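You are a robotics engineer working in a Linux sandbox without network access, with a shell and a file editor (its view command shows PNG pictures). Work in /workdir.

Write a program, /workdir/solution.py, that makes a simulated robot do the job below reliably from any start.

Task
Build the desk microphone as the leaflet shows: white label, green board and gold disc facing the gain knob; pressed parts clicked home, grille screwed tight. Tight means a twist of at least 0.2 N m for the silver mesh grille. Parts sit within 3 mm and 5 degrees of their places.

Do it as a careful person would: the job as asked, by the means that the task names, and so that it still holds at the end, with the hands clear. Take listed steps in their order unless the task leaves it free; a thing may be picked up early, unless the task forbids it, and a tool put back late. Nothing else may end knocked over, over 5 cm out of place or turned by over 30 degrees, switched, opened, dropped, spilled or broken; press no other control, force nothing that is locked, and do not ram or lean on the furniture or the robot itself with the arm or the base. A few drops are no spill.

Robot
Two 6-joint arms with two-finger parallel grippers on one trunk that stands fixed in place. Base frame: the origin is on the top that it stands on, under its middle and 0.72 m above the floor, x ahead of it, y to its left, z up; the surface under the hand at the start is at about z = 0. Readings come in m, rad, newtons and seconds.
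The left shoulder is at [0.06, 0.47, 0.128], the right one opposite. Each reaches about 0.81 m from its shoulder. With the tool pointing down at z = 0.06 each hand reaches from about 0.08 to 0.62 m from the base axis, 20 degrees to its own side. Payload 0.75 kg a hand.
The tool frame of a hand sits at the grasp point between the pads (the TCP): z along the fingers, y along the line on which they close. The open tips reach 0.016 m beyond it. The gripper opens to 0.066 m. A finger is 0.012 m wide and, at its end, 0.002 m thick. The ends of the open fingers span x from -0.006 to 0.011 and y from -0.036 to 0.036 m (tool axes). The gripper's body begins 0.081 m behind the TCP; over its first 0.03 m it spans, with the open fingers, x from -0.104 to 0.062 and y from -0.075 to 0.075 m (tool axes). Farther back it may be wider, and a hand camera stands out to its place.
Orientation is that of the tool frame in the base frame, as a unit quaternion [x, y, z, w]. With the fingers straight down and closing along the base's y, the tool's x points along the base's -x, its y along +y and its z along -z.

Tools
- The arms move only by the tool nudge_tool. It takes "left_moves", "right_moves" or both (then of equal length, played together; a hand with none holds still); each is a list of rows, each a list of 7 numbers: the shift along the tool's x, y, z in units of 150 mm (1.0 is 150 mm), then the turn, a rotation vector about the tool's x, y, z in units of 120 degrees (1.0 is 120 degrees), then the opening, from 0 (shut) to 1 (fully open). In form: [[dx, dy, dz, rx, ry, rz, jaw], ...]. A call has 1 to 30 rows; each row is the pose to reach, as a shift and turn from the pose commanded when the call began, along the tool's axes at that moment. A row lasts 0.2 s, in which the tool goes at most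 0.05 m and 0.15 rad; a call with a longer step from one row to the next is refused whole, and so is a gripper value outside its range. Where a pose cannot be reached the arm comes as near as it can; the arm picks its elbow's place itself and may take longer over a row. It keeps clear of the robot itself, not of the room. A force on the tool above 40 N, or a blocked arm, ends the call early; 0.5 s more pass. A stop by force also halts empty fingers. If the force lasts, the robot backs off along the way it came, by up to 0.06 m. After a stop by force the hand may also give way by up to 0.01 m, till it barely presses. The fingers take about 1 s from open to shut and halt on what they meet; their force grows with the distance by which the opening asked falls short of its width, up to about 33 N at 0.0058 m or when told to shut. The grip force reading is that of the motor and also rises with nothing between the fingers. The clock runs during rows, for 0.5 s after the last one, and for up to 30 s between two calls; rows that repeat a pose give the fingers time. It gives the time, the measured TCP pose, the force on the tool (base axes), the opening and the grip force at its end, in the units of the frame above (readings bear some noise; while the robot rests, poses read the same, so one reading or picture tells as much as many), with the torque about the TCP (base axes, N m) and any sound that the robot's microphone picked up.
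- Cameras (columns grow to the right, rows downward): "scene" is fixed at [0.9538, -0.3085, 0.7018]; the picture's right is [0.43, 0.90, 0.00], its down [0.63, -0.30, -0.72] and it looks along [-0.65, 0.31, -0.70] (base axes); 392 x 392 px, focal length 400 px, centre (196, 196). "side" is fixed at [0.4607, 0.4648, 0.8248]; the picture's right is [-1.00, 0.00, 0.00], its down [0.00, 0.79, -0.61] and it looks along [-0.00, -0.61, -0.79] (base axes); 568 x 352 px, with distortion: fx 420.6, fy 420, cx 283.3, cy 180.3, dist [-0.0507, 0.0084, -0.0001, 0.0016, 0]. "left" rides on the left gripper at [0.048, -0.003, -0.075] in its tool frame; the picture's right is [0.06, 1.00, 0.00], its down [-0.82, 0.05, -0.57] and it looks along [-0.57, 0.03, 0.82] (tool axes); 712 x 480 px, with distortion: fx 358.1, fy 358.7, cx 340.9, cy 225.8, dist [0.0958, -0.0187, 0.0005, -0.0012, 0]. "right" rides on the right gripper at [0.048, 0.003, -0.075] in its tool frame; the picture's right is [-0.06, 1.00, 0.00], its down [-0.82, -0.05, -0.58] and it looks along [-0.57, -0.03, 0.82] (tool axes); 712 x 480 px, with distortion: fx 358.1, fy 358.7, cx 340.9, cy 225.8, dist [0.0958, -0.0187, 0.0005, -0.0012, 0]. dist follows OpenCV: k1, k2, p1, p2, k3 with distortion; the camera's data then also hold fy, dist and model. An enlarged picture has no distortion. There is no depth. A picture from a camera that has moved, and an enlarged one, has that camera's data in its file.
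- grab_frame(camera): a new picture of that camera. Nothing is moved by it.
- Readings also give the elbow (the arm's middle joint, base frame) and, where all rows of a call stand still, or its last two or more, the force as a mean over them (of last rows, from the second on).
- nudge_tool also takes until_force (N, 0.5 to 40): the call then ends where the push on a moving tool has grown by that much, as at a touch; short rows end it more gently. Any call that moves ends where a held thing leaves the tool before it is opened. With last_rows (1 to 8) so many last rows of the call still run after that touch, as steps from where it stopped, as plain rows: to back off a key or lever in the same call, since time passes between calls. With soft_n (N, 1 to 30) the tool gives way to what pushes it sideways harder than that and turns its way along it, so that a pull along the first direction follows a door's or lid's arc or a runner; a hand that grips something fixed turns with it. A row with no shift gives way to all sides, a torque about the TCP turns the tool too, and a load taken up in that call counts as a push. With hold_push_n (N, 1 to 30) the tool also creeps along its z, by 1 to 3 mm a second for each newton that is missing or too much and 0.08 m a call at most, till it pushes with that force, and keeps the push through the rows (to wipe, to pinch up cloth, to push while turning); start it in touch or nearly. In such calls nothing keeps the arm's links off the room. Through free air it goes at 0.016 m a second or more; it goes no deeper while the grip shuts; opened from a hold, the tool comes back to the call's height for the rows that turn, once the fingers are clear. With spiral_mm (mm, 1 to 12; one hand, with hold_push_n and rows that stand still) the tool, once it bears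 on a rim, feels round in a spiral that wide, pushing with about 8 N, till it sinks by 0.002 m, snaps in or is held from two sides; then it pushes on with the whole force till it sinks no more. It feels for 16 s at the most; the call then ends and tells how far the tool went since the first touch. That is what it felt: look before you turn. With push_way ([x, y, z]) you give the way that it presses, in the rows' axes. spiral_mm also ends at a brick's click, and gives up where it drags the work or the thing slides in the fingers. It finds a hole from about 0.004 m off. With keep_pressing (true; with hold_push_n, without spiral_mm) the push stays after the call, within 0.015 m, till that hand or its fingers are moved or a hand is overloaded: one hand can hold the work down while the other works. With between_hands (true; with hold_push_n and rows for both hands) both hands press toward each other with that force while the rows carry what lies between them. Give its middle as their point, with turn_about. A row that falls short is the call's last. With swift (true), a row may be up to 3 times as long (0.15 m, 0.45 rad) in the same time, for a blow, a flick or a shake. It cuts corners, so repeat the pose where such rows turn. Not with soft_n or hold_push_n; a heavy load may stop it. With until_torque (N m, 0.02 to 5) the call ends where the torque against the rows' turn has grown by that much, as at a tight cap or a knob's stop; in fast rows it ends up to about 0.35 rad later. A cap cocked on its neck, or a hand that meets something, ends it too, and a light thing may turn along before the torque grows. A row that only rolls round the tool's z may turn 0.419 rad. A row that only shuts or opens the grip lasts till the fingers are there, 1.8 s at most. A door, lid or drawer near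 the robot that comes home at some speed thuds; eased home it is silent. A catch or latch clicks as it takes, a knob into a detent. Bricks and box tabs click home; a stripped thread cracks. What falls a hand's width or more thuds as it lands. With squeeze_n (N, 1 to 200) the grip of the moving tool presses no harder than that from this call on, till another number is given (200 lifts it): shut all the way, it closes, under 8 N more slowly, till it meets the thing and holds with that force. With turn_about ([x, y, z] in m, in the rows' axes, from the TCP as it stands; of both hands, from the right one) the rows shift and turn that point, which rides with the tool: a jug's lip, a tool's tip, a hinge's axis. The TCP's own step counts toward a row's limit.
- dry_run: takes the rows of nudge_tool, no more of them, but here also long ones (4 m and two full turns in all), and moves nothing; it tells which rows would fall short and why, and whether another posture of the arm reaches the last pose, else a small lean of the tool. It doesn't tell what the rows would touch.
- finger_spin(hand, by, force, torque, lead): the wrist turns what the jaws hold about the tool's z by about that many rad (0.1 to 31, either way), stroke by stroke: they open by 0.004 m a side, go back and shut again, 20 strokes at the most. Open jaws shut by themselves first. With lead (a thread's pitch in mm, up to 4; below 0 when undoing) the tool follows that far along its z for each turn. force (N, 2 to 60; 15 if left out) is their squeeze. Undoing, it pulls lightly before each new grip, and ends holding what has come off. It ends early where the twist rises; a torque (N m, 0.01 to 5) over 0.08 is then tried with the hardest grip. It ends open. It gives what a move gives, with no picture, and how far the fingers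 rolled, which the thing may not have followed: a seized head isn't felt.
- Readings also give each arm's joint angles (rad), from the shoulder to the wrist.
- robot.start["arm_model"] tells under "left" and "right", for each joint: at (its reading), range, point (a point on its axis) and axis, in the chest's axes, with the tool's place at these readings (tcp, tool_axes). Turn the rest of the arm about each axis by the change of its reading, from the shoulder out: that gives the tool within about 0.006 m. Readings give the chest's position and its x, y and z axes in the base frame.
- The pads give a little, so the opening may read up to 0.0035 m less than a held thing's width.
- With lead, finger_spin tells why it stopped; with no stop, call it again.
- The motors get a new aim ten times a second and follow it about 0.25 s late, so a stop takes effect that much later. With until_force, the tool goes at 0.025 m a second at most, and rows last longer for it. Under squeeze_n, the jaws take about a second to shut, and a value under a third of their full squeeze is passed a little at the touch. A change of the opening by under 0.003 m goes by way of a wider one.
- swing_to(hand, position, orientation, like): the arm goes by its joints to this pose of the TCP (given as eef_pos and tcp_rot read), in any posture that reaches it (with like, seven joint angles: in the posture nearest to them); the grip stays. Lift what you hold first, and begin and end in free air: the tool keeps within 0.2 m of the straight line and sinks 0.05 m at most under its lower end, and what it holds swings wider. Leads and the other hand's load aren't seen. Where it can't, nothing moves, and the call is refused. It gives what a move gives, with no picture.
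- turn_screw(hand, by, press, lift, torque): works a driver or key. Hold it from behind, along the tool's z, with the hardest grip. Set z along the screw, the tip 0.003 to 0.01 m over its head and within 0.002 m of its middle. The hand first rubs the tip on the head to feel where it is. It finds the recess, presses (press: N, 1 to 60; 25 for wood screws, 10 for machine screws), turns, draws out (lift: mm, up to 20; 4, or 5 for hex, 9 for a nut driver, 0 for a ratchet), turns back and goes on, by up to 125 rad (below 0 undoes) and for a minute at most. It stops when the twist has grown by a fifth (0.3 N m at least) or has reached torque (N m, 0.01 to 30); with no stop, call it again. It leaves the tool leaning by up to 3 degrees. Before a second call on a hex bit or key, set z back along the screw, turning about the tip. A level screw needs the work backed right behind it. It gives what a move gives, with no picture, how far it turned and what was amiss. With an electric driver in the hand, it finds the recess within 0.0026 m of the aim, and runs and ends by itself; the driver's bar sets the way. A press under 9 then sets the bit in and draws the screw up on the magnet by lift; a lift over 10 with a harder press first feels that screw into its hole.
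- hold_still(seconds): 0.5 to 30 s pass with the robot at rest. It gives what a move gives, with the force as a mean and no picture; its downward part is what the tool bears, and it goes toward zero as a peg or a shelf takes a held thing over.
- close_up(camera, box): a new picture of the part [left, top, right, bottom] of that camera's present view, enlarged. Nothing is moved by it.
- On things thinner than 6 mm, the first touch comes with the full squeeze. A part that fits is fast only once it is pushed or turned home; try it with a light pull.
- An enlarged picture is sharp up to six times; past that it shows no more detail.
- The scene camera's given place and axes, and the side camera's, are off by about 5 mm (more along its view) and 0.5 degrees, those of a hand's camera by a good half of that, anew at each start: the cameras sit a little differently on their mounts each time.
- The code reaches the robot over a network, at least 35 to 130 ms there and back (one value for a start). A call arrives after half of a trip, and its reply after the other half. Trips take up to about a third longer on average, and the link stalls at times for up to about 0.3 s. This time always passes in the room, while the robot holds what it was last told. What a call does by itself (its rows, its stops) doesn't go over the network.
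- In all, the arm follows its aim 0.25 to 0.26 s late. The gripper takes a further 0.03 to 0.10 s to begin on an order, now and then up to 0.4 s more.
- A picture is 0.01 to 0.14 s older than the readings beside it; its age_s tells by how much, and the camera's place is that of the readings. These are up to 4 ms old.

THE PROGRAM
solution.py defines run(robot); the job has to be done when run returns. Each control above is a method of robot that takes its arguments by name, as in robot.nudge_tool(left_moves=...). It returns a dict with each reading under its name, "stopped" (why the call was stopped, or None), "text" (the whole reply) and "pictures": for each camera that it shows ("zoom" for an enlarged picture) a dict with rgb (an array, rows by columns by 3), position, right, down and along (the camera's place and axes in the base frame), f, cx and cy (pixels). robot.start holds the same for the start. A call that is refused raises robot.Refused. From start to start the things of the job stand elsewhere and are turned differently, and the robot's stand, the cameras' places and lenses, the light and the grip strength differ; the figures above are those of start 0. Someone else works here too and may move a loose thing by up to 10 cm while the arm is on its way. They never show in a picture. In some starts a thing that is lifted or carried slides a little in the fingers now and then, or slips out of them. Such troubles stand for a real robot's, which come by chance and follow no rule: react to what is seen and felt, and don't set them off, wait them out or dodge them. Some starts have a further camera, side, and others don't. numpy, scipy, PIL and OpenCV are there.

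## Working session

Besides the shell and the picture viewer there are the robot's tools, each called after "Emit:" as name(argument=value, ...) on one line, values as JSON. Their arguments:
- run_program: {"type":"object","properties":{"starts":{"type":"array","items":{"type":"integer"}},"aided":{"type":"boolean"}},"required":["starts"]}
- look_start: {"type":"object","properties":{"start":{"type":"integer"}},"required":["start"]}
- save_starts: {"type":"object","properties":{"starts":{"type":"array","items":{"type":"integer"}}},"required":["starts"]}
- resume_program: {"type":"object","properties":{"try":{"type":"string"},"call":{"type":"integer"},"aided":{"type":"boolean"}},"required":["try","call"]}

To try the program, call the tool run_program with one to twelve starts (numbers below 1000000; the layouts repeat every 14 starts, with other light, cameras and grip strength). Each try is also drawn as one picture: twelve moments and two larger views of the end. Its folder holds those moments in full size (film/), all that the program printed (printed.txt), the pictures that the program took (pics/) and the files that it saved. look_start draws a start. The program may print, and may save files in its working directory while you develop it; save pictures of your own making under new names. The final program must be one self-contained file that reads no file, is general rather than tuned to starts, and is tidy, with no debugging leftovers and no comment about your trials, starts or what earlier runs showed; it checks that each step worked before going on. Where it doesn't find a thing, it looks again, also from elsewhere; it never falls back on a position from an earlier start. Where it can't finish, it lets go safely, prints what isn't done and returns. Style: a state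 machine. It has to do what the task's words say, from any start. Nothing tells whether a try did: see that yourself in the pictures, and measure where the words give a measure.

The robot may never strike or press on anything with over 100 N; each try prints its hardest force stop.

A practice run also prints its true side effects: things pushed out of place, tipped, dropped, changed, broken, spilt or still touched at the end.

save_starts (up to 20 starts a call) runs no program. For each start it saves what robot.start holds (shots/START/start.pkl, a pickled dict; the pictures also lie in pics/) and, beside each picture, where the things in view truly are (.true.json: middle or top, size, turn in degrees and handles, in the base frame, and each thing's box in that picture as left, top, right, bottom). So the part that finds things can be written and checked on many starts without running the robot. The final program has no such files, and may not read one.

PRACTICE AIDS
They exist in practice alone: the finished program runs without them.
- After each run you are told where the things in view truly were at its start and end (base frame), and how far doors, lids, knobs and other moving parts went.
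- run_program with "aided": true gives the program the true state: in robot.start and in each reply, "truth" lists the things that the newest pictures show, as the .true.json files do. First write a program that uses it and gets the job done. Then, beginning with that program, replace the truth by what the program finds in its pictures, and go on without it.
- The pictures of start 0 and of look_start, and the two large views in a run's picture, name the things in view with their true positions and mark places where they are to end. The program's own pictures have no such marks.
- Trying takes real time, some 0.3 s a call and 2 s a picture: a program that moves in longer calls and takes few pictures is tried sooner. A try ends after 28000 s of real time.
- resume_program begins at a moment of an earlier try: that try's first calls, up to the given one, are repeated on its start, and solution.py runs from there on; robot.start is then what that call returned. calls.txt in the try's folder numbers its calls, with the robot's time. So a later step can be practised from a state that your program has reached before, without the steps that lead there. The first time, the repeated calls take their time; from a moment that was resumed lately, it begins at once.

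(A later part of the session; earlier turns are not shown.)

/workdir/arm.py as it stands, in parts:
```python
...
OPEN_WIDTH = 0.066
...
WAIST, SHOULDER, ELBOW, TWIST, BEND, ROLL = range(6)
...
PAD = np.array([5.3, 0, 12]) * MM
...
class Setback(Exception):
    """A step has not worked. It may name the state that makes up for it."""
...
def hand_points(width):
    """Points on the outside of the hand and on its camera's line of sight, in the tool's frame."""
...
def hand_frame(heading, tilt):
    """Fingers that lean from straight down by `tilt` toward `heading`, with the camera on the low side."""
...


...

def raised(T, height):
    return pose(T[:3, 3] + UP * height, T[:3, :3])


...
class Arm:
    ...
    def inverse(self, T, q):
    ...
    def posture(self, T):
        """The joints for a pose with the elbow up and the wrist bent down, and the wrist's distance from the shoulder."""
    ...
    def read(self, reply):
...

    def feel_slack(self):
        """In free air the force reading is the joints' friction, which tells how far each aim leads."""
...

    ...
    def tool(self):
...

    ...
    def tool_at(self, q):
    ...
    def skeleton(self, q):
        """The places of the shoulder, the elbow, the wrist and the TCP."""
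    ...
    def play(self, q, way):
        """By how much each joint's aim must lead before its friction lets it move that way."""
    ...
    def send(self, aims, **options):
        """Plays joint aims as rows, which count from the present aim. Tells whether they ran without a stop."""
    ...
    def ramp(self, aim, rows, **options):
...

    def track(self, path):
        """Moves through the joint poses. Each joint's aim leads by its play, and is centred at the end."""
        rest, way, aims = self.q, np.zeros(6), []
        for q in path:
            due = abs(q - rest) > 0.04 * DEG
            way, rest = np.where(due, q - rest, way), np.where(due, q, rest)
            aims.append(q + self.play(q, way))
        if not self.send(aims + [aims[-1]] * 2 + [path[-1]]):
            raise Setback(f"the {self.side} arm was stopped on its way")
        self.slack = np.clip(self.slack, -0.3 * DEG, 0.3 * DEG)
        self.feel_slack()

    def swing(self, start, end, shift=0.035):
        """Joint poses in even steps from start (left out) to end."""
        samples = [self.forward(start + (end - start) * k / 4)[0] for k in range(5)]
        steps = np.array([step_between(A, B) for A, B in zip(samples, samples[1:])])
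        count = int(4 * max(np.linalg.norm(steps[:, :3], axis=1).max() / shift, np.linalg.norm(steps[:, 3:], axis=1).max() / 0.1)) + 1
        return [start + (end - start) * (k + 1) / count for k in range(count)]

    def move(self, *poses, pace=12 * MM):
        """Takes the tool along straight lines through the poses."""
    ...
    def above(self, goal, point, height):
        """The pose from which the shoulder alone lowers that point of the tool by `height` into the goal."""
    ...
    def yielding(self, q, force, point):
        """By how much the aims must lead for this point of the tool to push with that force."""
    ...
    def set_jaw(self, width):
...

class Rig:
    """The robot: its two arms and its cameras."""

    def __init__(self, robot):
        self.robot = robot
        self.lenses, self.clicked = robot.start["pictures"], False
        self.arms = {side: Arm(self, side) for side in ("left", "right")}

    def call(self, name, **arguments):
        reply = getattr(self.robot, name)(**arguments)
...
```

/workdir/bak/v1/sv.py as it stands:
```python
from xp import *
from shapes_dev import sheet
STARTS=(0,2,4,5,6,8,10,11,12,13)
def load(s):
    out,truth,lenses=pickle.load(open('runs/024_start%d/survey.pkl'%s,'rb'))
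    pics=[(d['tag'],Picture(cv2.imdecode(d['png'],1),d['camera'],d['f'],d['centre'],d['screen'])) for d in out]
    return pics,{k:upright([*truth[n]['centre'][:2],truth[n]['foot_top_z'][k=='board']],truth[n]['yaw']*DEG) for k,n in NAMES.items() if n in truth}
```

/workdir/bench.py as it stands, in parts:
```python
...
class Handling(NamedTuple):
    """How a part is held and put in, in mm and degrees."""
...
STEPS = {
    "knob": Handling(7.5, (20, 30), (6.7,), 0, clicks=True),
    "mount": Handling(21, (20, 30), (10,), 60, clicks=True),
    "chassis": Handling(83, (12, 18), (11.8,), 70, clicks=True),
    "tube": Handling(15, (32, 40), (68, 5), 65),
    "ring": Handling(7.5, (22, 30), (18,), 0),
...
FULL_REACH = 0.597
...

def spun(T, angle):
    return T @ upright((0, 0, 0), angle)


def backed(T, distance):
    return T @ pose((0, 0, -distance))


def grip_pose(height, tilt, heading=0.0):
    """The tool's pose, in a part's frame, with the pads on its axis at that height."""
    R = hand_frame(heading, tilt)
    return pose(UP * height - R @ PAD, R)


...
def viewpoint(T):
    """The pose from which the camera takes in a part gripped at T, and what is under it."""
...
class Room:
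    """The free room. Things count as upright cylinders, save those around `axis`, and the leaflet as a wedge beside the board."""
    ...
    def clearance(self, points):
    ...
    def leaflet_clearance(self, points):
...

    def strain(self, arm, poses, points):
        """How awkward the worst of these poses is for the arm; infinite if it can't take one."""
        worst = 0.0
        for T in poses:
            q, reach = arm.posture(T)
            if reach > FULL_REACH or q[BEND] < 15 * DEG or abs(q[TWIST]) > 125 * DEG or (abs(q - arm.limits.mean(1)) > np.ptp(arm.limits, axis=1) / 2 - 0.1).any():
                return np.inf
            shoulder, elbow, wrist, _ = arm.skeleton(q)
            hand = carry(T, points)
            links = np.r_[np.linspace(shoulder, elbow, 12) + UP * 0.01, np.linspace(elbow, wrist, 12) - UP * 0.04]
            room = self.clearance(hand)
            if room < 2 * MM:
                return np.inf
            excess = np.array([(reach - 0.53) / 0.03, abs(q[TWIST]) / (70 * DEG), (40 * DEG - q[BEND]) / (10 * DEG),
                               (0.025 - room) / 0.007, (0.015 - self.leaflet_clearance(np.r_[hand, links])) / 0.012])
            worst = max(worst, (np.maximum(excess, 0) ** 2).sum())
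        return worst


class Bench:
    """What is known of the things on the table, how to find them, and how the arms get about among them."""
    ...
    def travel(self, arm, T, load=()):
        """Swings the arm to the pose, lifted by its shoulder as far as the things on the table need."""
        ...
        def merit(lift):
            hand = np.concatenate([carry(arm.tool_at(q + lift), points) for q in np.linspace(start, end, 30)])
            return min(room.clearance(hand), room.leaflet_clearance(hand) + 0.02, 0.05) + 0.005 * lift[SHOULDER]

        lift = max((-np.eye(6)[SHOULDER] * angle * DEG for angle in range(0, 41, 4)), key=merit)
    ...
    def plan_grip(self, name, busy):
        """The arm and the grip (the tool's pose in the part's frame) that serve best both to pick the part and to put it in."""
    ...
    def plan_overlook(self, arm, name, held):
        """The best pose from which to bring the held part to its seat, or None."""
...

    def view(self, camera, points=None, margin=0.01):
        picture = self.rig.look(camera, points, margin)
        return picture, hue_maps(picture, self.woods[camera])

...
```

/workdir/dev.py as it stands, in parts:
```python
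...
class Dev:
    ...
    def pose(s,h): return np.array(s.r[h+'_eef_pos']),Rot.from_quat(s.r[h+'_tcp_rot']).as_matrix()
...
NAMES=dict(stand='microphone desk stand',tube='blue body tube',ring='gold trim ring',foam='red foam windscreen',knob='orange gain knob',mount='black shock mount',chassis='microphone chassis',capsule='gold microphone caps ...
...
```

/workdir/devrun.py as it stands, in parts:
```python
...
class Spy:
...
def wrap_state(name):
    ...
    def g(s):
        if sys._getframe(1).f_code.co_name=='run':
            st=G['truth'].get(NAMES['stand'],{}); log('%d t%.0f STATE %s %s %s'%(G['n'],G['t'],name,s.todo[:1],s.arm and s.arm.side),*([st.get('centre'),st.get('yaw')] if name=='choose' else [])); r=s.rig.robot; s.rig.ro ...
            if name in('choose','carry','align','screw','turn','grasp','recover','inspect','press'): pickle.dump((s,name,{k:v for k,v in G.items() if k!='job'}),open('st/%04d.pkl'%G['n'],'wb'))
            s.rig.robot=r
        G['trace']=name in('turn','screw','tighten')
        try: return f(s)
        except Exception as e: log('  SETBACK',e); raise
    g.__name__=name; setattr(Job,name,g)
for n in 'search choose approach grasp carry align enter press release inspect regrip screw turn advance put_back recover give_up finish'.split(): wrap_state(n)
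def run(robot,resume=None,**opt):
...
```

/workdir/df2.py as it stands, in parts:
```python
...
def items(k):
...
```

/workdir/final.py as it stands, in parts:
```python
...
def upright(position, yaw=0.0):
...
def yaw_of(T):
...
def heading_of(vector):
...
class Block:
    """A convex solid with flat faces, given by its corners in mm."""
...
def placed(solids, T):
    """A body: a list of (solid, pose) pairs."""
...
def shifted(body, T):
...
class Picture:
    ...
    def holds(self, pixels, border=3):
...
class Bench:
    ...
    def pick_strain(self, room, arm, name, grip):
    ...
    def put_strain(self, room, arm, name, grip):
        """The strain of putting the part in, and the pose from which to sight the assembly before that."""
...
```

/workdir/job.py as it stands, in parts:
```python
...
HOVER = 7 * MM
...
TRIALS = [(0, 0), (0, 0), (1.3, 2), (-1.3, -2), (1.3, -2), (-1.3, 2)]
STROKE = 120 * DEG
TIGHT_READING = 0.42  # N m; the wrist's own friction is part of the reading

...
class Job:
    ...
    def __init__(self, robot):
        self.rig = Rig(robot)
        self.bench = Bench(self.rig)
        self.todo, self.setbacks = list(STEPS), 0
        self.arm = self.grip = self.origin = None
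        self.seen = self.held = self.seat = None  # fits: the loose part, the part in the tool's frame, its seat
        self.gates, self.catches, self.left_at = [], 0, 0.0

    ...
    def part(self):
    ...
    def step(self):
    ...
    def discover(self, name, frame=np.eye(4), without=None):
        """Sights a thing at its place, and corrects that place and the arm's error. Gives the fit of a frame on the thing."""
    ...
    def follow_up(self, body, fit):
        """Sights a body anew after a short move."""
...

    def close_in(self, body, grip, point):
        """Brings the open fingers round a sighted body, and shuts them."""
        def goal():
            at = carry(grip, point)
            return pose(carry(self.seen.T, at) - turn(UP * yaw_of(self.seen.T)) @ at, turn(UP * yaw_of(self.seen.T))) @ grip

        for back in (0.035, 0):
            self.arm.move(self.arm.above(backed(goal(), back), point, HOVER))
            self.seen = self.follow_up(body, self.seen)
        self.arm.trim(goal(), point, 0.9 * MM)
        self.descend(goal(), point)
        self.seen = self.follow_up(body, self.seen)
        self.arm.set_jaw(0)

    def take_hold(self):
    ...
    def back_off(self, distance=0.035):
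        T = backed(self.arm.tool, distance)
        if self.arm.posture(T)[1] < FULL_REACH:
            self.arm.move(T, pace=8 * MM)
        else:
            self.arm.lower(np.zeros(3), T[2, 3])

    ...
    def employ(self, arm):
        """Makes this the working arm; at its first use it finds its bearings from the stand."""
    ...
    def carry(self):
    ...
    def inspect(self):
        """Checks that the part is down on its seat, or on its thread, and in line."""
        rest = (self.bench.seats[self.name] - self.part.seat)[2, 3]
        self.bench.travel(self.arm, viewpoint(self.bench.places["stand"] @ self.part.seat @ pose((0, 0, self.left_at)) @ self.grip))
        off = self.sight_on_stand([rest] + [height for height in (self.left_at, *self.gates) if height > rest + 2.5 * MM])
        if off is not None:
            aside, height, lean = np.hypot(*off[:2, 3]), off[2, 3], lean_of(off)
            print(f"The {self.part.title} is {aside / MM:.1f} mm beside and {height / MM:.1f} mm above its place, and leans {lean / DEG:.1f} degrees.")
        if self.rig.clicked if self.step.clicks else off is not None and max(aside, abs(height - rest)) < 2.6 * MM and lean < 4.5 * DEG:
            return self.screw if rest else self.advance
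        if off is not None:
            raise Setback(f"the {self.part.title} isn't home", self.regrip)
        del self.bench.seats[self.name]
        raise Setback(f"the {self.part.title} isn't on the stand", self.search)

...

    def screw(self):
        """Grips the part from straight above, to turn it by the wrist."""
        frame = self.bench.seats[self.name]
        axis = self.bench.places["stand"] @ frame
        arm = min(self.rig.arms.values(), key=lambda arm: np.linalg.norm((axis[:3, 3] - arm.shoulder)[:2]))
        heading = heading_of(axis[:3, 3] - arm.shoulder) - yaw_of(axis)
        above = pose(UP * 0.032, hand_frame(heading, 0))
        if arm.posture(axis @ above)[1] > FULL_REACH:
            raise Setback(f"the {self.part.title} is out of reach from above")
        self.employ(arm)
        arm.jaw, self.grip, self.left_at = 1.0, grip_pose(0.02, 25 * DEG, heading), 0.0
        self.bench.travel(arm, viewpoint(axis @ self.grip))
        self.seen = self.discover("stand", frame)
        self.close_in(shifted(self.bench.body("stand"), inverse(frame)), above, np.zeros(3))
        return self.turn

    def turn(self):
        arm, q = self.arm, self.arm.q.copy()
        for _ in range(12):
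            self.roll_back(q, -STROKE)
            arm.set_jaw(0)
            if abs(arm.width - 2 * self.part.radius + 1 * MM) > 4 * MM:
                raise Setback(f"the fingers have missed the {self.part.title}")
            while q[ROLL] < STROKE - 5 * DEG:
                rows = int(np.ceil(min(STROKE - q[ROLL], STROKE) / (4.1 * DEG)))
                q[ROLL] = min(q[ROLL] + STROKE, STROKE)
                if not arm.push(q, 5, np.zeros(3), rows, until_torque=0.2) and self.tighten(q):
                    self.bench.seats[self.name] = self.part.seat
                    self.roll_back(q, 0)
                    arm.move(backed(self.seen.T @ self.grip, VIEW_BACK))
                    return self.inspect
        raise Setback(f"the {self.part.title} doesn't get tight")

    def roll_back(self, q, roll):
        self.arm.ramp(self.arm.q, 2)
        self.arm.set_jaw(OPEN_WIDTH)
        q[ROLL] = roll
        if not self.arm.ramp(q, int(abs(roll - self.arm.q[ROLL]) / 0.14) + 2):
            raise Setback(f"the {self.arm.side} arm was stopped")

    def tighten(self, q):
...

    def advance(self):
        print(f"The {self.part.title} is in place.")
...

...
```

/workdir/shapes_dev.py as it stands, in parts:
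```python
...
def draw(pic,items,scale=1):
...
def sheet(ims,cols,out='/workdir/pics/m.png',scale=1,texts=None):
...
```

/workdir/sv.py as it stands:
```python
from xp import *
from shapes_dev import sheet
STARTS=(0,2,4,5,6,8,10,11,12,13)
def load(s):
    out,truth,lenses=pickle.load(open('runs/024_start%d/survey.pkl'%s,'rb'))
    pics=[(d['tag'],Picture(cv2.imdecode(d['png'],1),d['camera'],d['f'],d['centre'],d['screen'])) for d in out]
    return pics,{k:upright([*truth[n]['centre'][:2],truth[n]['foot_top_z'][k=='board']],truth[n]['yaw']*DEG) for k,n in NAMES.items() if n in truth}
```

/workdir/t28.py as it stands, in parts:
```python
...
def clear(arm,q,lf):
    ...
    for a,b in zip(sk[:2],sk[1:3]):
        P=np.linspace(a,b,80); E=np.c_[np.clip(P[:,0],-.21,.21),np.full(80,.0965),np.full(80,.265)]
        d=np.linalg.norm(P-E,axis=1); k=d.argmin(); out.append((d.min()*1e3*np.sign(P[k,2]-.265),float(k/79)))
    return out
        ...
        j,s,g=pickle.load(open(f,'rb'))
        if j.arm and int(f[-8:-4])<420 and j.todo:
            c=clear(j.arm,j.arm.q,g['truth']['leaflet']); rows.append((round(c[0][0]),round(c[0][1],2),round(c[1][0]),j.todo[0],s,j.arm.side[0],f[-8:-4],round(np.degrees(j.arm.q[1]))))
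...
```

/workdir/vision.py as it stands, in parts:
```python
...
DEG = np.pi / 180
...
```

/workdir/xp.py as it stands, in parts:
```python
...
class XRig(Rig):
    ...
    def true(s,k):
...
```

View /workdir/pics/m.png

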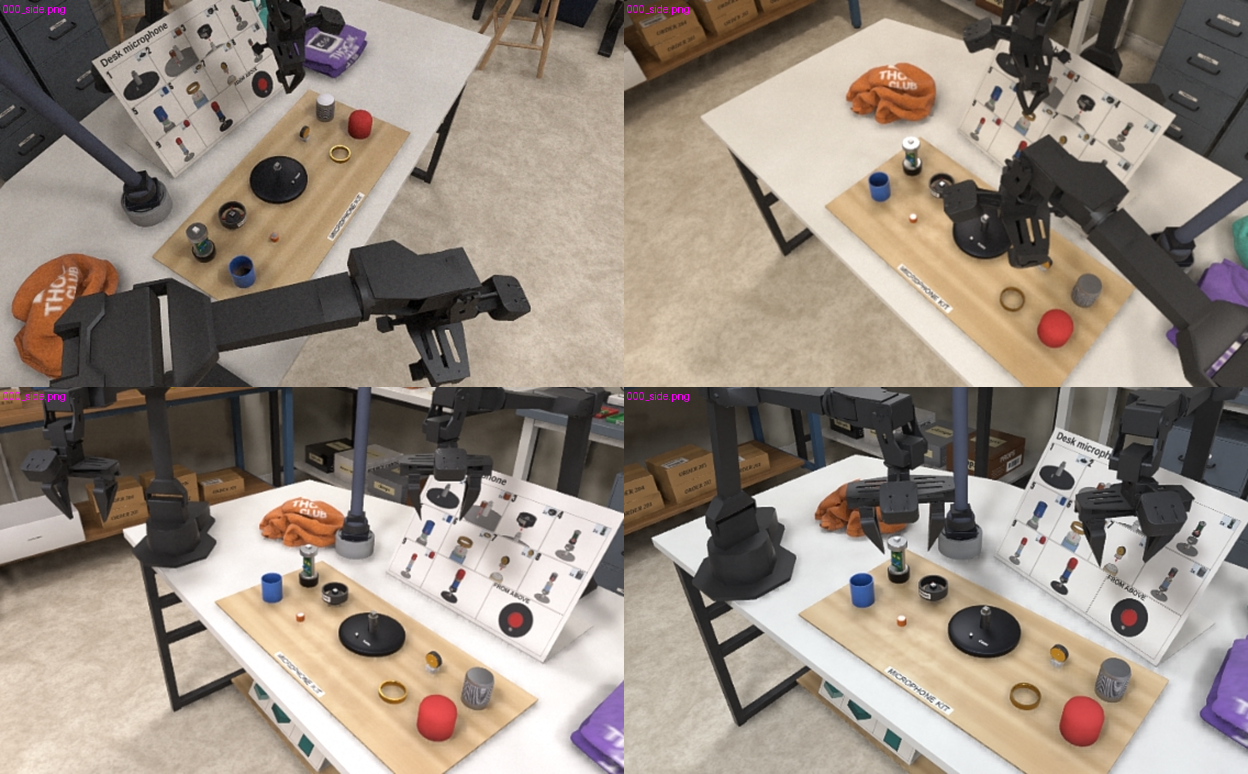

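```bash
cd /workdir && cat > t29.py <<'EOF'
from sv import *
from shapes_dev import draw
import json
ims=[]
for s in (0,6,13,8):
    out,truth,lenses=pickle.load(open('runs/024_start%d/survey.pkl'%s,'rb')); pics,T=load(s); lf=truth['leaflet']
    L=upright([*lf['centre'][:2],0],lf['yaw']*DEG)
    body=placed([Block('white',[(x,y+d,z-d*.53) for x in(-210,210) for y,z in((-96.5,2),(43.5,265)) for d in(0,3)])],np.eye(4))
    for tag,p in pics:
        if tag in('wide','side') and len(ims)<6 and (tag=='side' or s in(0,6)):
            ims.append(draw(p,[(body,L,(0,255,0))]))
sheet(ims,3)
EOF
python3 t29.py; sed -i 's/np.full(80,.0965)/np.full(80,.045)/; s/int(f\[-8:-4\])<420 and j.todo:/int(f[-8:-4])<420 and j.todo and clear(j.arm,j.arm.q,g["truth"]["leaflet"])[0][0]>-60:/' t28.py;  python3 t28.py 029_start0 029_start13 030_start{16,18,20,22,24,25} | cut -c1-170
```

```text
029_start0 [(-1, 0.73, 80, 'knob', 'press', 'r', '0061', 41), (7, 0.73, 81, 'knob', 'align', 'r', '0054', 39), (9, 0.73, 82, 'knob', 'inspect', 'r', '0066', 39), (13, 0.7
029_start13 [(63, 0.73, 91, 'grille', 'carry', 'l', '0323', 28), (77, 0.72, 100, 'grille', 'grasp', 'l', '0308', 25), (101, 0.71, 125, 'capsule', 'press', 'l', '0297', 20
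030_start16 [(11, 0.76, 73, 'knob', 'press', 'r', '0049', 41), (14, 0.76, 73, 'knob', 'align', 'r', '0045', 40), (15, 0.76, 73, 'knob', 'inspect', 'r', '0056', 39), (24, 
030_start18 [(9, 0.77, 69, 'ring', 'carry', 'r', '0183', 41), (9, 0.77, 70, 'knob', 'press', 'r', '0055', 41), (12, 0.78, 65, 'mount', 'choose', 'r', '0063', 41), (13, 0.
030_start20 [(18, 0.72, 88, 'grille', 'turn', 'l', '0340', 35), (20, 0.72, 88, 'grille', 'recover', 'l', '0401', 35), (35, 0.71, 95, 'grille', 'inspect', 'l', '0404', 31)
030_start22 [(15, 0.73, 80, 'knob', 'press', 'r', '0084', 38), (16, 0.73, 81, 'knob', 'align', 'r', '0061', 37), (19, 0.73, 82, 'knob', 'align', 'r', '0047', 37), (21, 0.
030_start24 [(37, 0.75, 84, 'grille', 'turn', 'l', '0403', 34), (57, 0.76, 85, 'mount', 'carry', 'l', '0131', 30), (63, 0.72, 93, 'grille', 'carry', 'l', '0360', 27), (72
030_start25 [(16, 0.76, 77, 'knob', 'press', 'r', '0054', 39), (19, 0.76, 78, 'knob', 'align', 'r', '0048', 38), (21, 0.76, 78, 'knob', 'inspect', 'r', '0059', 37), (26, 
```

View /workdir/pics/m.png

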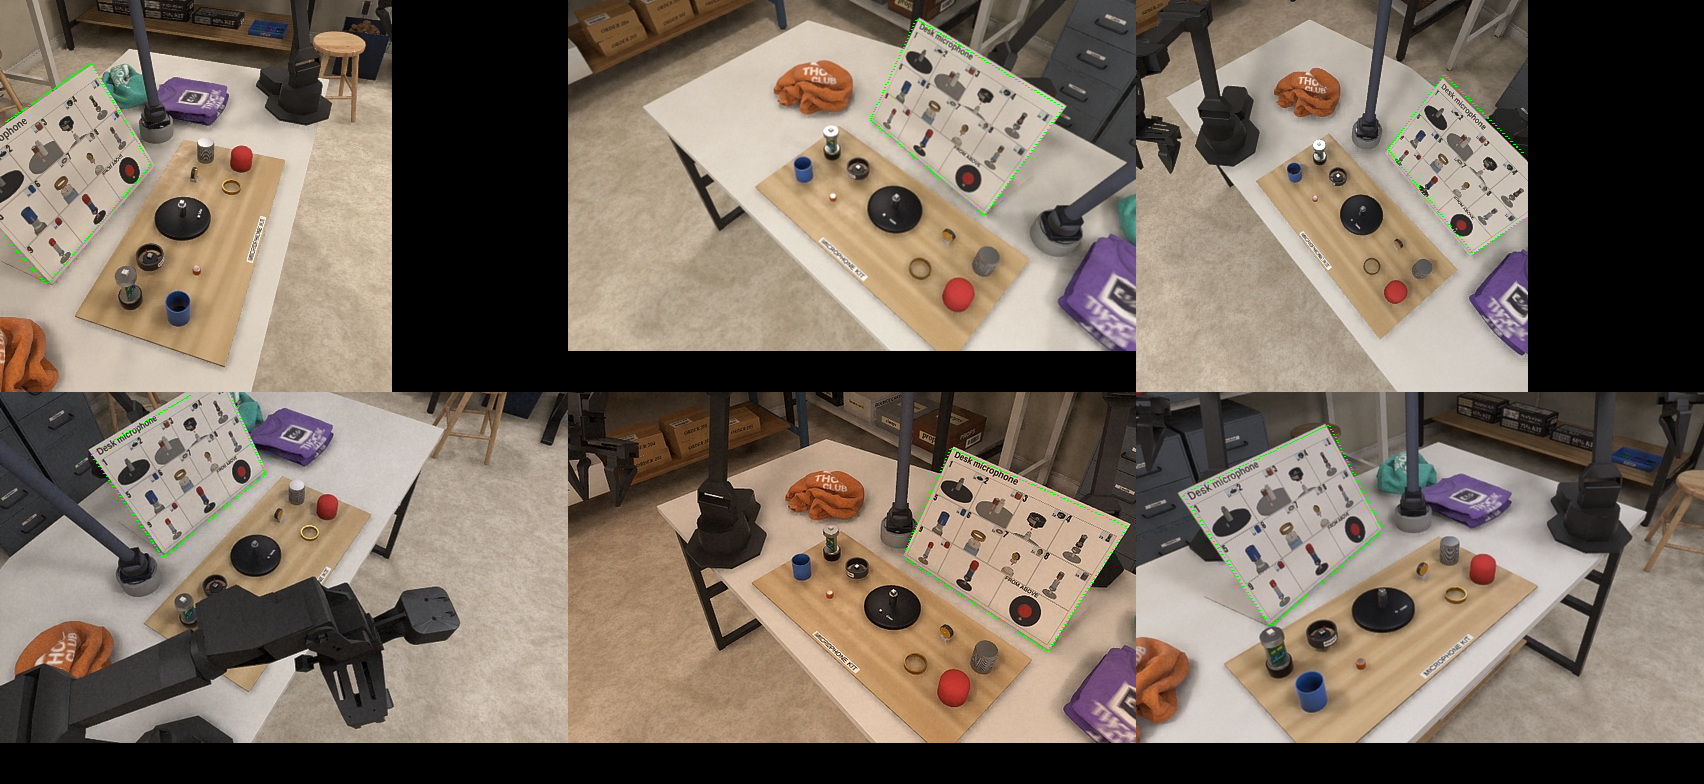

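```bash
cd /workdir && grep -B6 -A6 "TRUTH 129" runs/030_start20/log.txt | cut -c1-150; grep -B8 -A14 "SETBACK the body tube has slid" runs/030_start24/log.txt | cut -c1-150; python3 stats.py runs/030_start{16,18,22,25,24}/log.txt;  grep -c "c[1-5] F" runs/030_start*/log.txt; grep -h "REL" runs/030_start*/log.txt | grep -o "c[0-5] F" | sort | uniq -c
```

```text
    126 discover s0.60 n557 d 0.4 -0.5 -0.9 -0.2 0.1 0.1
    127 sight_on_stand s0.66 n382 d -0.0 -0.0 0.0 -0.0 0.0 0.0
    127 sight_on_stand s0.54 n632 d -0.0 -0.0 0.2 0.2 -0.0 -0.1
127 t161 STATE advance ['chassis'] right
127 t161 STATE choose ['tube'] right [0.293, 0.001, 0.037] 44.0
127 t161 STATE approach ['tube'] right
      TRUTH 129 blue body tube [0.18, -0.22, 0.032] -> [0.271, -0.21, 0.032] yaw 44.0 45.0 tilt 0
    130 discover s0.02 n401 d 12.6 4.3 -1.9 0.6 -0.5 0.4
    131 discover s0.11 n275 d 38.9 11.7 0.2 -0.0 -0.1 0.1
  SETBACK the body tube isn't where it was
131 t171 STATE recover ['tube'] right
132 t174 STATE choose ['tube'] right [0.293, 0.001, 0.037] 44.0
132 t174 STATE search ['tube'] right
    209 find_slid s0.37 n281 d -6.0 -3.3 1.6 -10.2 11.1 1.3
    209 find_slid s0.37 n279 d -6.0 -3.3 7.6 -10.2 11.1 1.8
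    209 find_slid s0.67 n305 d 3.0 5.8 -13.2 -0.4 0.0 -0.0
    209 find_slid s0.67 n305 d 3.0 5.9 -7.2 -0.4 0.0 -0.0
    209 find_slid s0.67 n305 d 3.0 5.9 -1.2 -0.4 0.0 -0.1
    209 find_slid s0.67 n305 d 3.0 5.9 4.8 -0.4 0.0 -0.1
    209 find_slid s0.67 n305 d 3.0 6.0 10.8 -0.4 0.0 -0.1
  SLID tube -0.6 -> 30.5 lean 0.1
  SETBACK the body tube has slid in the fingers
209 t253 STATE put_back ['tube'] right
220 t276 STATE choose ['tube'] right [0.295, 0.008, 0.037] 44.0
220 t276 STATE approach ['tube'] right
    222 discover s0.75 n419 d 0.4 0.9 -0.6 0.2 -0.2 -0.0
222 t279 STATE grasp ['tube'] right
    224 follow_up s0.71 n477 d 0.1 0.1 0.1 -0.1 0.0 0.0
    226 follow_up s0.65 n485 d -0.0 -0.1 0.3 -0.1 -0.0 -0.0
    230 follow_up s0.68 n497 d 0.0 0.0 0.3 -0.1 -0.0 -0.0
    233 refit_held s0.66 n497 d 0.5 0.2 -0.5 -0.1 -0.0 -0.0
    233 refit_held s0.66 n497 d 0.5 0.2 -0.5 -0.1 -0.0 -0.0
233 t290 STATE carry ['tube'] right
    236 refit_held s0.23 n494 d -0.3 -0.5 -2.7 0.6 -0.3 -0.0
    236 refit_held s0.64 n466 d 0.3 0.6 -6.4 -4.3 2.0 -0.0
  SLID tube -1.6 -> 4.7 lean 4.9
calibrate                     |                |                |                |                |                |                |               
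discover_appr  0.51 0.53 n5   | 0.67 0.70 n5   | 0.53 0.61 n5   | 0.73 0.75 n6   | 0.02 0.60 n8   | 0.74 0.76 n5   | 0.52 0.57 n5   | 0.78 0.80 n4  
discover_carr  0.59 0.81 n5   | 0.70 0.74 n5   | 0.56 0.61 n5   | 0.54 0.63 n5   | 0.50 0.57 n5   | 0.57 0.60 n5   | 0.46 0.50 n5   | 0.55 0.59 n4  
discover_choo                 |                |                |                |                |                |                |               
discover_insp  0.62 0.75 n5   | 0.68 0.72 n5   | 0.58 0.66 n5   | 0.55 0.65 n5   | 0.54 0.60 n5   | 0.54 0.57 n5   | 0.61 0.67 n17  | 0.59 0.61 n4  
discover_scre                 |                |                |                |                |                | 0.58 0.62 n13  |               
find_slid                     |                |                | 0.14 0.67 n8   |                |                |                |               
follow_up      0.46 0.50 n15  | 0.65 0.68 n15  | 0.49 0.62 n15  | 0.65 0.70 n18  | 0.01 0.64 n16  | 0.68 0.70 n15  | 0.49 0.57 n54  | 0.69 0.72 n12 
identify       0.01 0.54 n53  |                |                |                |                |                |                |               
measure        0.58 0.66 n50  | 0.70 0.79 n27  | 0.70 0.78 n32  | 0.45 0.62 n46  | 0.42 0.55 n38  | 0.51 0.58 n31  | 0.51 0.66 n49  | 0.48 0.62 n34 
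refit_held     0.50 0.59 n60  | 0.61 0.66 n37  | 0.46 0.61 n42  | 0.20 0.67 n58  | 0.60 0.69 n48  | 0.65 0.71 n41  | 0.51 0.57 n59  | 0.63 0.70 n42 
sos1           0.61 0.72 n5   | 0.73 0.78 n5   | 0.63 0.67 n5   | 0.55 0.62 n5   | 0.46 0.54 n5   | 0.58 0.61 n5   | 0.66 0.71 n17  | 0.60 0.63 n4  
sos2           0.55 0.57 n5   | 0.66 0.69 n5   | 0.47 0.61 n5   | 0.66 0.71 n5   | 0.63 0.68 n5   | 0.78 0.78 n5   | 0.60 0.68 n17  | 0.77 0.80 n4  
runs/030_start16/log.txt:7
runs/030_start18/log.txt:0
runs/030_start20/log.txt:17
runs/030_start22/log.txt:8
runs/030_start24/log.txt:23
runs/030_start25/log.txt:0
    321 c0 F
     38 c1 F
     10 c2 F
      7 c3 F
```

```bash
cd /workdir && python3 - <<'EOF'
def edit(fn,pairs):
    s=open(fn).read()
    for a,b in pairs:
        if isinstance(a,tuple):
            i=s.index(a[0]); j=s.index(a[1],i); s=s[:i]+b+s[j:]
        else:
            assert s.count(a)==1,(a,s.count(a)); s=s.replace(a,b)
    open(fn,'w').write(s)
open('ed.py','w').write('''def edit(fn,pairs):
    s=open(fn).read()
    for a,b in pairs:
        if isinstance(a,tuple):
            i=s.index(a[0]); j=s.index(a[1],i); s=s[:i]+b+s[j:]
        else:
            assert s.count(a)==1,(a,s.count(a)); s=s.replace(a,b)
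    open(fn,'w').write(s)
''')
edit('arm.py',[
(('    def track(self, path):','    def swing(self'),'''    def leading(self, path):
        """Aims for the joint poses, with each joint's aim leading by its play."""
        rest, way, aims = self.q, np.zeros(6), []
        for q in path:
            due = abs(q - rest) > 0.04 * DEG
            way, rest = np.where(due, q - rest, way), np.where(due, q, rest)
            aims.append(q + self.play(q, way))
        return aims

    def track(self, path):
        """Moves through the joint poses in free air, and centres the aims at the end."""
        aims = self.leading(path)
        if not self.send(aims + [aims[-1]] * 2 + [path[-1]]):
            raise Setback(f"the {self.side} arm was stopped on its way")
        self.slack = np.clip(self.slack, -0.3 * DEG, 0.3 * DEG)
        self.feel_slack()

'''),
('''class Rig:
''','''class Crank:
    """A hand that swings about an upright axis, `half` either way from the grip, to screw what it holds."""

    def __init__(self, arm, axis, grip, half):
        self.arm, self.axis, self.grip, self.half = arm, axis, grip, half
        self.offset = arm.q - arm.posture(axis @ grip)[0]

    @property
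    def angle(self):
        return yaw_of(inverse(self.axis) @ self.arm.tool @ inverse(self.grip))

    @property
    def twist(self):
        return -self.arm.moment @ self.arm.tool[:3, 2]

    def path(self, start, end, step):
        angles = np.linspace(start, end, int(abs(end - start) / step) + 2)[1:]
        return [self.arm.posture(spun(self.axis, angle) @ self.grip)[0] + self.offset for angle in angles]

    def turn(self, start, end, step=4.1 * DEG, **options):
        """Swings between the angles while pressing down lightly. Tells whether that ran without a stop."""
        path = self.path(start, end, step)
        moving = np.ptp(self.path(-self.half, self.half, 0.3), axis=0) > 1 * DEG
        aims = np.where(moving, self.arm.leading(path), path)
        return self.arm.send([aim + self.arm.yielding(aim, -5 * UP, np.zeros(3)) for aim in aims], **options)

    def unwind(self, angle):
        """Opens the fingers and swings them to that angle."""
        self.arm.ramp(self.arm.q, 2)
        self.arm.set_jaw(OPEN_WIDTH)
        self.arm.track(self.path(self.angle, angle, 0.13))


class Rig:
'''),
('''def raised(T, height):
''','''def spun(T, angle):
    return T @ upright((0, 0, 0), angle)


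def backed(T, distance):
    return T @ pose((0, 0, -distance))


def raised(T, height):
'''),
])
edit('bench.py',[
(('def spun(T, angle):','def grip_pose('),''),
('"knob": Handling(7.5, (20, 30),','"knob": Handling(7.5, (20, 28, 36),'),
('''    def strain(self, arm, poses, points):
''','''    def link_clearance(self, arm, q):
        shoulder, elbow, wrist, _ = arm.skeleton(q)
        return self.leaflet_clearance(np.r_[np.linspace(shoulder, elbow, 24), np.linspace(elbow, wrist, 12) - UP * 0.04])

    def strain(self, arm, poses, points):
'''),
('''            shoulder, elbow, wrist, _ = arm.skeleton(q)
            hand = carry(T, points)
            links = np.r_[np.linspace(shoulder, elbow, 12) + UP * 0.01, np.linspace(elbow, wrist, 12) - UP * 0.04]
''','''            hand = carry(T, points)
'''),
('(0.015 - self.leaflet_clearance(np.r_[hand, links])) / 0.012])','(0.015 - min(self.leaflet_clearance(hand), self.link_clearance(arm, q))) / 0.012])'),
('''            hand = np.concatenate([carry(arm.tool_at(q + lift), points) for q in np.linspace(start, end, 30)])
            return min(room.clearance(hand), room.leaflet_clearance(hand) + 0.02, 0.05) + 0.005 * lift[SHOULDER]
''','''            path = np.linspace(start, end, 30) + lift
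            hand = np.concatenate([carry(arm.tool_at(q), points) for q in path])
            links = min(room.link_clearance(arm, q) for q in path[2:-2:3])
            return min(room.clearance(hand), room.leaflet_clearance(hand) + 0.02, links + 0.055, 0.05) + 0.005 * lift[SHOULDER]
'''),
('''    def view(self, camera''','''    def plan_strokes(self, axis):
        """The arm, the grip on an upright axis and half the stroke for screwing. The hand leans only if it can't reach otherwise."""
        room, options = Room(self, axis[:3, 3]), []
        for arm in self.rig.arms.values():
            for tilt in range(0, 31, 5):
                grip = pose(UP * 0.032, hand_frame(heading_of(axis[:3, 3] - arm.shoulder) - yaw_of(axis), tilt * DEG))
                half = (50 if tilt else 120) * DEG
                poses = [spun(axis, angle) @ grip for angle in (-half - 15 * DEG, 0, half)]
                options.append((room.strain(arm, poses, hand_points(OPEN_WIDTH)) + (8 + tilt / 5 if tilt else 0), arm, grip, half))
        strain, *plan = min(options, key=lambda option: option[0])
        if np.isinf(strain):
            raise Setback("no arm reaches the top of the microphone")
        return plan

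    def view(self, camera'''),
])
edit('job.py',[
('STROKE = 120 * DEG\n',''),
('self.arm = self.grip = self.origin = None','self.arm = self.grip = self.origin = self.crank = None'),
('self.gates, self.catches, self.left_at = [], 0, 0.0','self.gates, self.catches, self.left_at, self.turned = [], 0, 0.0, 0.0'),
('''    def close_in(self, body, grip, point):
        """Brings the open fingers round a sighted body, and shuts them."""
''','''    def close_in(self, body, grip, point, way_in):
        """Brings the open fingers round a sighted body, by way of a place that is offset in the tool's frame."""
'''),
('''        for back in (0.035, 0):
            self.arm.move(self.arm.above(backed(goal(), back), point, HOVER))
''','''        for offset in (way_in, np.zeros(3)):
            self.arm.move(self.arm.above(goal() @ pose(offset), point, HOVER))
'''),
('''        self.seen = self.follow_up(body, self.seen)
        self.arm.set_jaw(0)

    def take_hold(self):
        self.close_in(self.part.body, self.grip, PAD)
''','''        self.seen = self.follow_up(body, self.seen)

    def take_hold(self):
        self.close_in(self.part.body, self.grip, PAD, (0, 0, -0.035))
        self.arm.set_jaw(0)
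'''),
('if self.arm.posture(T)[1] < FULL_REACH:','if self.arm.posture(T)[1] < FULL_REACH - 0.025:'),
('''        if self.rig.clicked if self.step.clicks else off is not None and max(aside, abs(height - rest)) < 2.6 * MM and lean < 4.5 * DEG:
            return self.screw if rest else self.advance
''','''        if self.rig.clicked if self.step.clicks else off is not None and max(aside, abs(height - rest)) < 2.6 * MM and lean < 4.5 * DEG:
            if self.step.thread and not rest and height > 1 * MM:
                self.bench.seats[self.name] = self.part.seat @ pose((0, 0, height))
                raise Setback(f"the {self.part.title} is tight but not all the way down", self.screw)
            return self.screw if rest else self.advance
'''),
(('    def screw(self):','    def advance(self):'),'''    def screw(self):
        """Brings the open fingers round the part, so that they can swing about its axis."""
        frame = self.bench.seats[self.name]
        axis = self.bench.places["stand"] @ frame
        arm, grip, half = self.bench.plan_strokes(axis)
        self.employ(arm)
        arm.jaw, self.grip, self.left_at = 1.0, grip_pose(0.02, 25 * DEG, heading_of(-grip[:3, 0])), 0.0
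        self.bench.travel(arm, viewpoint(axis @ self.grip))
        self.seen = self.discover("stand", frame)
        self.close_in(shifted(self.bench.body("stand"), inverse(frame)), grip, np.zeros(3), (0.04, 0, 0))
        self.crank, self.turned = Crank(arm, upright(self.seen.T[:3, 3], yaw_of(self.seen.T)), grip, half), 0.0
        return self.regrasp

    def regrasp(self):
        if self.turned > 5.5 * 360 * DEG:
            raise Setback(f"the {self.part.title} doesn't get tight")
        self.crank.unwind(self.crank.half)
        self.arm.set_jaw(0)
        if abs(self.arm.width - 2 * self.part.radius + 1 * MM) > 4 * MM:
            raise Setback(f"the fingers have missed the {self.part.title}")
        return self.stroke

    def stroke(self):
        """Turns the part clockwise, until the twist grows or the hand has to go back."""
        start = self.crank.angle
        end = max(start - 120 * DEG, -self.crank.half)
        if start - end < 10 * DEG:
            return self.regrasp
        self.turned += start - end
        return self.stroke if self.crank.turn(start, end, until_torque=0.2) else self.tighten

    def tighten(self):
        """Turns on degree by degree, until the twist shows whether the part is tight."""
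        angle, twists = self.crank.angle, []
        while len(twists) < (15 if max(twists, default=0) > 0.15 else 5) and max(twists, default=0) < TIGHT_READING:
            self.crank.turn(angle, angle - 1 * DEG, 0.4 * DEG)
            angle -= 1 * DEG
            twists.append(self.crank.twist)
        print(f"The twist reads {max(twists):.2f} N m.")
        if max(twists) < TIGHT_READING and np.median(twists[-5:]) < 0.33:
            return self.regrasp
        self.bench.seats[self.name] = self.part.seat
        self.crank.unwind(0)
        self.arm.move(self.arm.tool @ pose((0.04, 0, 0)))
        return self.inspect

'''),
])
edit('devrun.py',[("screw turn advance","screw regrasp stroke tighten advance"),("name in('turn','screw','tighten')","name in('regrasp','stroke','tighten')"),("'screw','turn','grasp'","'screw','grasp'")])
EOF
python3 -c "import devrun" && cat > t30.py <<'EOF'
import json,glob,pickle
from job import *
from dev import NAMES
class R: pass
def world(s):
    r=R(); r.start=pickle.load(open('shots/%d/start.pkl'%s,'rb')); b=Bench(Rig(r)); T={}
    for f in glob.glob('shots/%d/pics/*.true.json'%s):
        for t in json.load(open(f))['things']: T[t['name']]=t
    b.places={k:upright([*T[n]['centre'][:2],T[n]['foot_top_z'][k=='board']],T[n]['yaw']*DEG) for k,n in NAMES.items() if n in T and (k in KIT or k=='board')}
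    b.board=b.places.pop('board'); return b,T
if __name__=='__main__':
  from t28 import clear
  for s in (0,2,4,5,8,11,12,17,21,15,6,10,13,23):
    b,T=world(s); busy=None; row=[]
    for k in STEPS:
        if k not in b.places: row.append(k[:2]+' unseen'); b.seats[k]=KIT[k].seat; continue
        try: arm,grip=b.plan_grip(k,busy)
        except Setback as e: row.append(k+' FAIL'); b.seats[k]=KIT[k].seat; del b.places[k]; continue
        G=b.places.pop(k)@grip; ov=b.plan_overlook(arm,k,inverse(grip)); busy=arm
        goal=b.places['stand']@KIT[k].seat; goal=spun(goal,yaw_of(inverse(goal)@ov@inverse(grip)))@grip
        cl=[clear(arm,arm.posture(X)[0],T['leaflet'])[0][0] for X in (G,goal)]; cl=min(99,*[c if c>-60 else 99 for c in cl])
        b.seats[k]=KIT[k].seat; row.append('%s %s%2.0f c%2.0f'%(k[:2],arm.side[0],np.degrees(np.arccos(-G[2,2])),cl))
        if k=='grille':
            axis=b.places['stand']@KIT[k].seat; a,g,h=b.plan_strokes(axis); q,r=a.posture(axis@g); row.append('SCREW %s%.0f r%.3f c%.0f'%(a.side[0],np.degrees(np.arccos(-g[2,2])),r,clear(a,q,T['leaflet'])[0][0]))
    print('%2d'%s,' | '.join(row))
EOF
python3 t30.py
```

```text
 0 kn r20 c11 | mo r20 c83 | ch r18 c86 | tu r32 c24 | ri l30 c99 | ca r15 c68 | gr r32 c50 | SCREW r0 r0.562 c52 | fo l40 c99
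 2 kn r20 c14 | mo r20 c89 | ch r18 c97 | tu r32 c35 | ri l30 c99 | ca r15 c63 | gr r32 c45 | SCREW r0 r0.563 c53 | fo l40 c99
 4 kn r20 c11 | mo r20 c87 | ch r18 c89 | tu r32 c27 | ri l30 c99 | ca r15 c70 | gr r32 c52 | SCREW r0 r0.564 c53 | fo r40 c25
 5 kn r20 c-4 | mo r20 c61 | ch r18 c76 | tu r32 c27 | ri l30 c99 | ca r25 c46 | gr r32 c21 | SCREW r0 r0.572 c25 | fo l40 c99
 8 kn r20 c 8 | mo r20 c75 | ch r18 c89 | tu r32 c38 | ri l30 c99 | ca r25 c61 | gr r32 c35 | SCREW r0 r0.566 c41 | fo l40 c99
11 kn r20 c14 | mo r20 c86 | ch r18 c98 | tu r32 c34 | ri l30 c99 | ca r25 c76 | gr r32 c49 | SCREW r0 r0.563 c51 | fo l40 c99
12 kn r20 c-7 | mo r20 c64 | ch r18 c74 | tu r32 c16 | ri l30 c99 | ca r25 c56 | gr r32 c31 | SCREW r0 r0.574 c25 | fo l40 c99
17 kn r20 c 6 | mo r20 c72 | ch r18 c88 | tu r32 c33 | ri l30 c99 | ca r25 c58 | gr r32 c33 | SCREW r0 r0.567 c37 | fo l40 c99
21 kn r20 c 7 | mo r20 c85 | ch r18 c95 | tu r32 c32 | ri l30 c99 | ca r25 c76 | gr r32 c49 | SCREW r0 r0.574 c42 | fo l40 c99
15 kn r36 c99 | mo l20 c47 | ch l18 c33 | tu r40 c99 | ri l22 c 2 | ca l15 c54 | gr l32 c26 | SCREW l0 r0.573 c22 | fo l32 c 9
 6 kn r20 c99 | mo l20 c34 | ch r18 c99 | tu r32 c99 | ri r30 c99 | ca l25 c87 | gr l32 c44 | SCREW r0 r0.588 c484 | fo l32 c31
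10 kn r20 c99 | mo l20 c45 | ch r18 c99 | tu r32 c99 | ri r30 c99 | ca l15 c80 | gr l32 c56 | SCREW l0 r0.581 c29 | fo l32 c39
13 kn r20 c99 | mo r30 c99 | ch r18 c99 | tu r32 c99 | ri r30 c99 | ca l25 c99 | gr l32 c63 | SCREW r0 r0.569 c438 | fo l32 c45
23 kn r20 c99 | mo l20 c46 | ch r18 c99 | tu r32 c99 | ri r30 c99 | ca l15 c82 | gr l32 c67 | SCREW l0 r0.580 c32 | fo l32 c48
```

```bash
cd /workdir; cat > t31.py <<'EOF'
from t30 import *
from t28 import clear
b,T=world(12); arm=b.rig.arms['right']; seat=b.places['stand']@KIT['knob'].seat; room=Room(b,seat[:3,3]); here=Room(b,b.places['knob'][:3,3])
for tilt in(20,28,36,44):
    row=[]
    for h in range(-90,91,15):
        g=grip_pose(.0075,tilt*DEG,heading_of(seat[:3,3]-arm.shoulder)-yaw_of(seat)+h*DEG); goal=seat@g; q=arm.posture(goal)[0]
        row.append('%4.1f/%3.0f/%3.0f'%(b.put_strain(room,arm,'knob',g)[0],clear(arm,q,T['leaflet'])[0][0],1e3*room.clearance(carry(goal,hand_points(.04)))))
    print(tilt,' '.join(row), 'pick %.1f'%min(b.pick_strain(here,arm,'knob',grip_pose(.0075,tilt*DEG,h*DEG)) for h in range(0,360,10)))
EOF
python3 t31.py
```

```text
20 18.8/-25/  4  inf/ -8/ -4  inf/  6/ -2  inf/ 17/ -1  inf/ 25/  7  inf/ 30/  4  inf/ 31/  4  inf/ 29/  6  inf/ 24/ -1  inf/ 15/ -3  inf/  4/ -4 14.5/-11/  4 21.9/-27/  4 pick 3.1
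28 23.2/-30/  4  inf/ -7/ -3  inf/ 12/ -4  inf/ 27/ -5  inf/ 37/  4  inf/ 43/  1  inf/ 45/  1  inf/ 42/  3  inf/ 35/ -5  inf/ 24/ -5  inf/  9/ -2 14.1/-10/  5 27.5/-33/  4 pick 3.9
36  inf/-38/  4  inf/ -8/ -1  inf/ 15/ -5  inf/ 33/ -4  inf/ 45/  1  inf/ 53/ -2  inf/ 55/ -1  inf/ 52/  0  inf/ 43/ -4  inf/ 29/ -6  inf/ 11/  0 15.4/-13/  4  inf/-41/  5 pick 5.7
44  inf/-47/  4  inf/-12/ -0  inf/ 15/ -5  inf/ 35/ -3  inf/ 49/  0  inf/ 58/ -3  inf/ 60/ -2  inf/ 56/ -0  inf/ 46/ -3  inf/ 31/ -6  inf/ 10/  0 17.5/-17/  4  inf/-51/  6 pick inf
```

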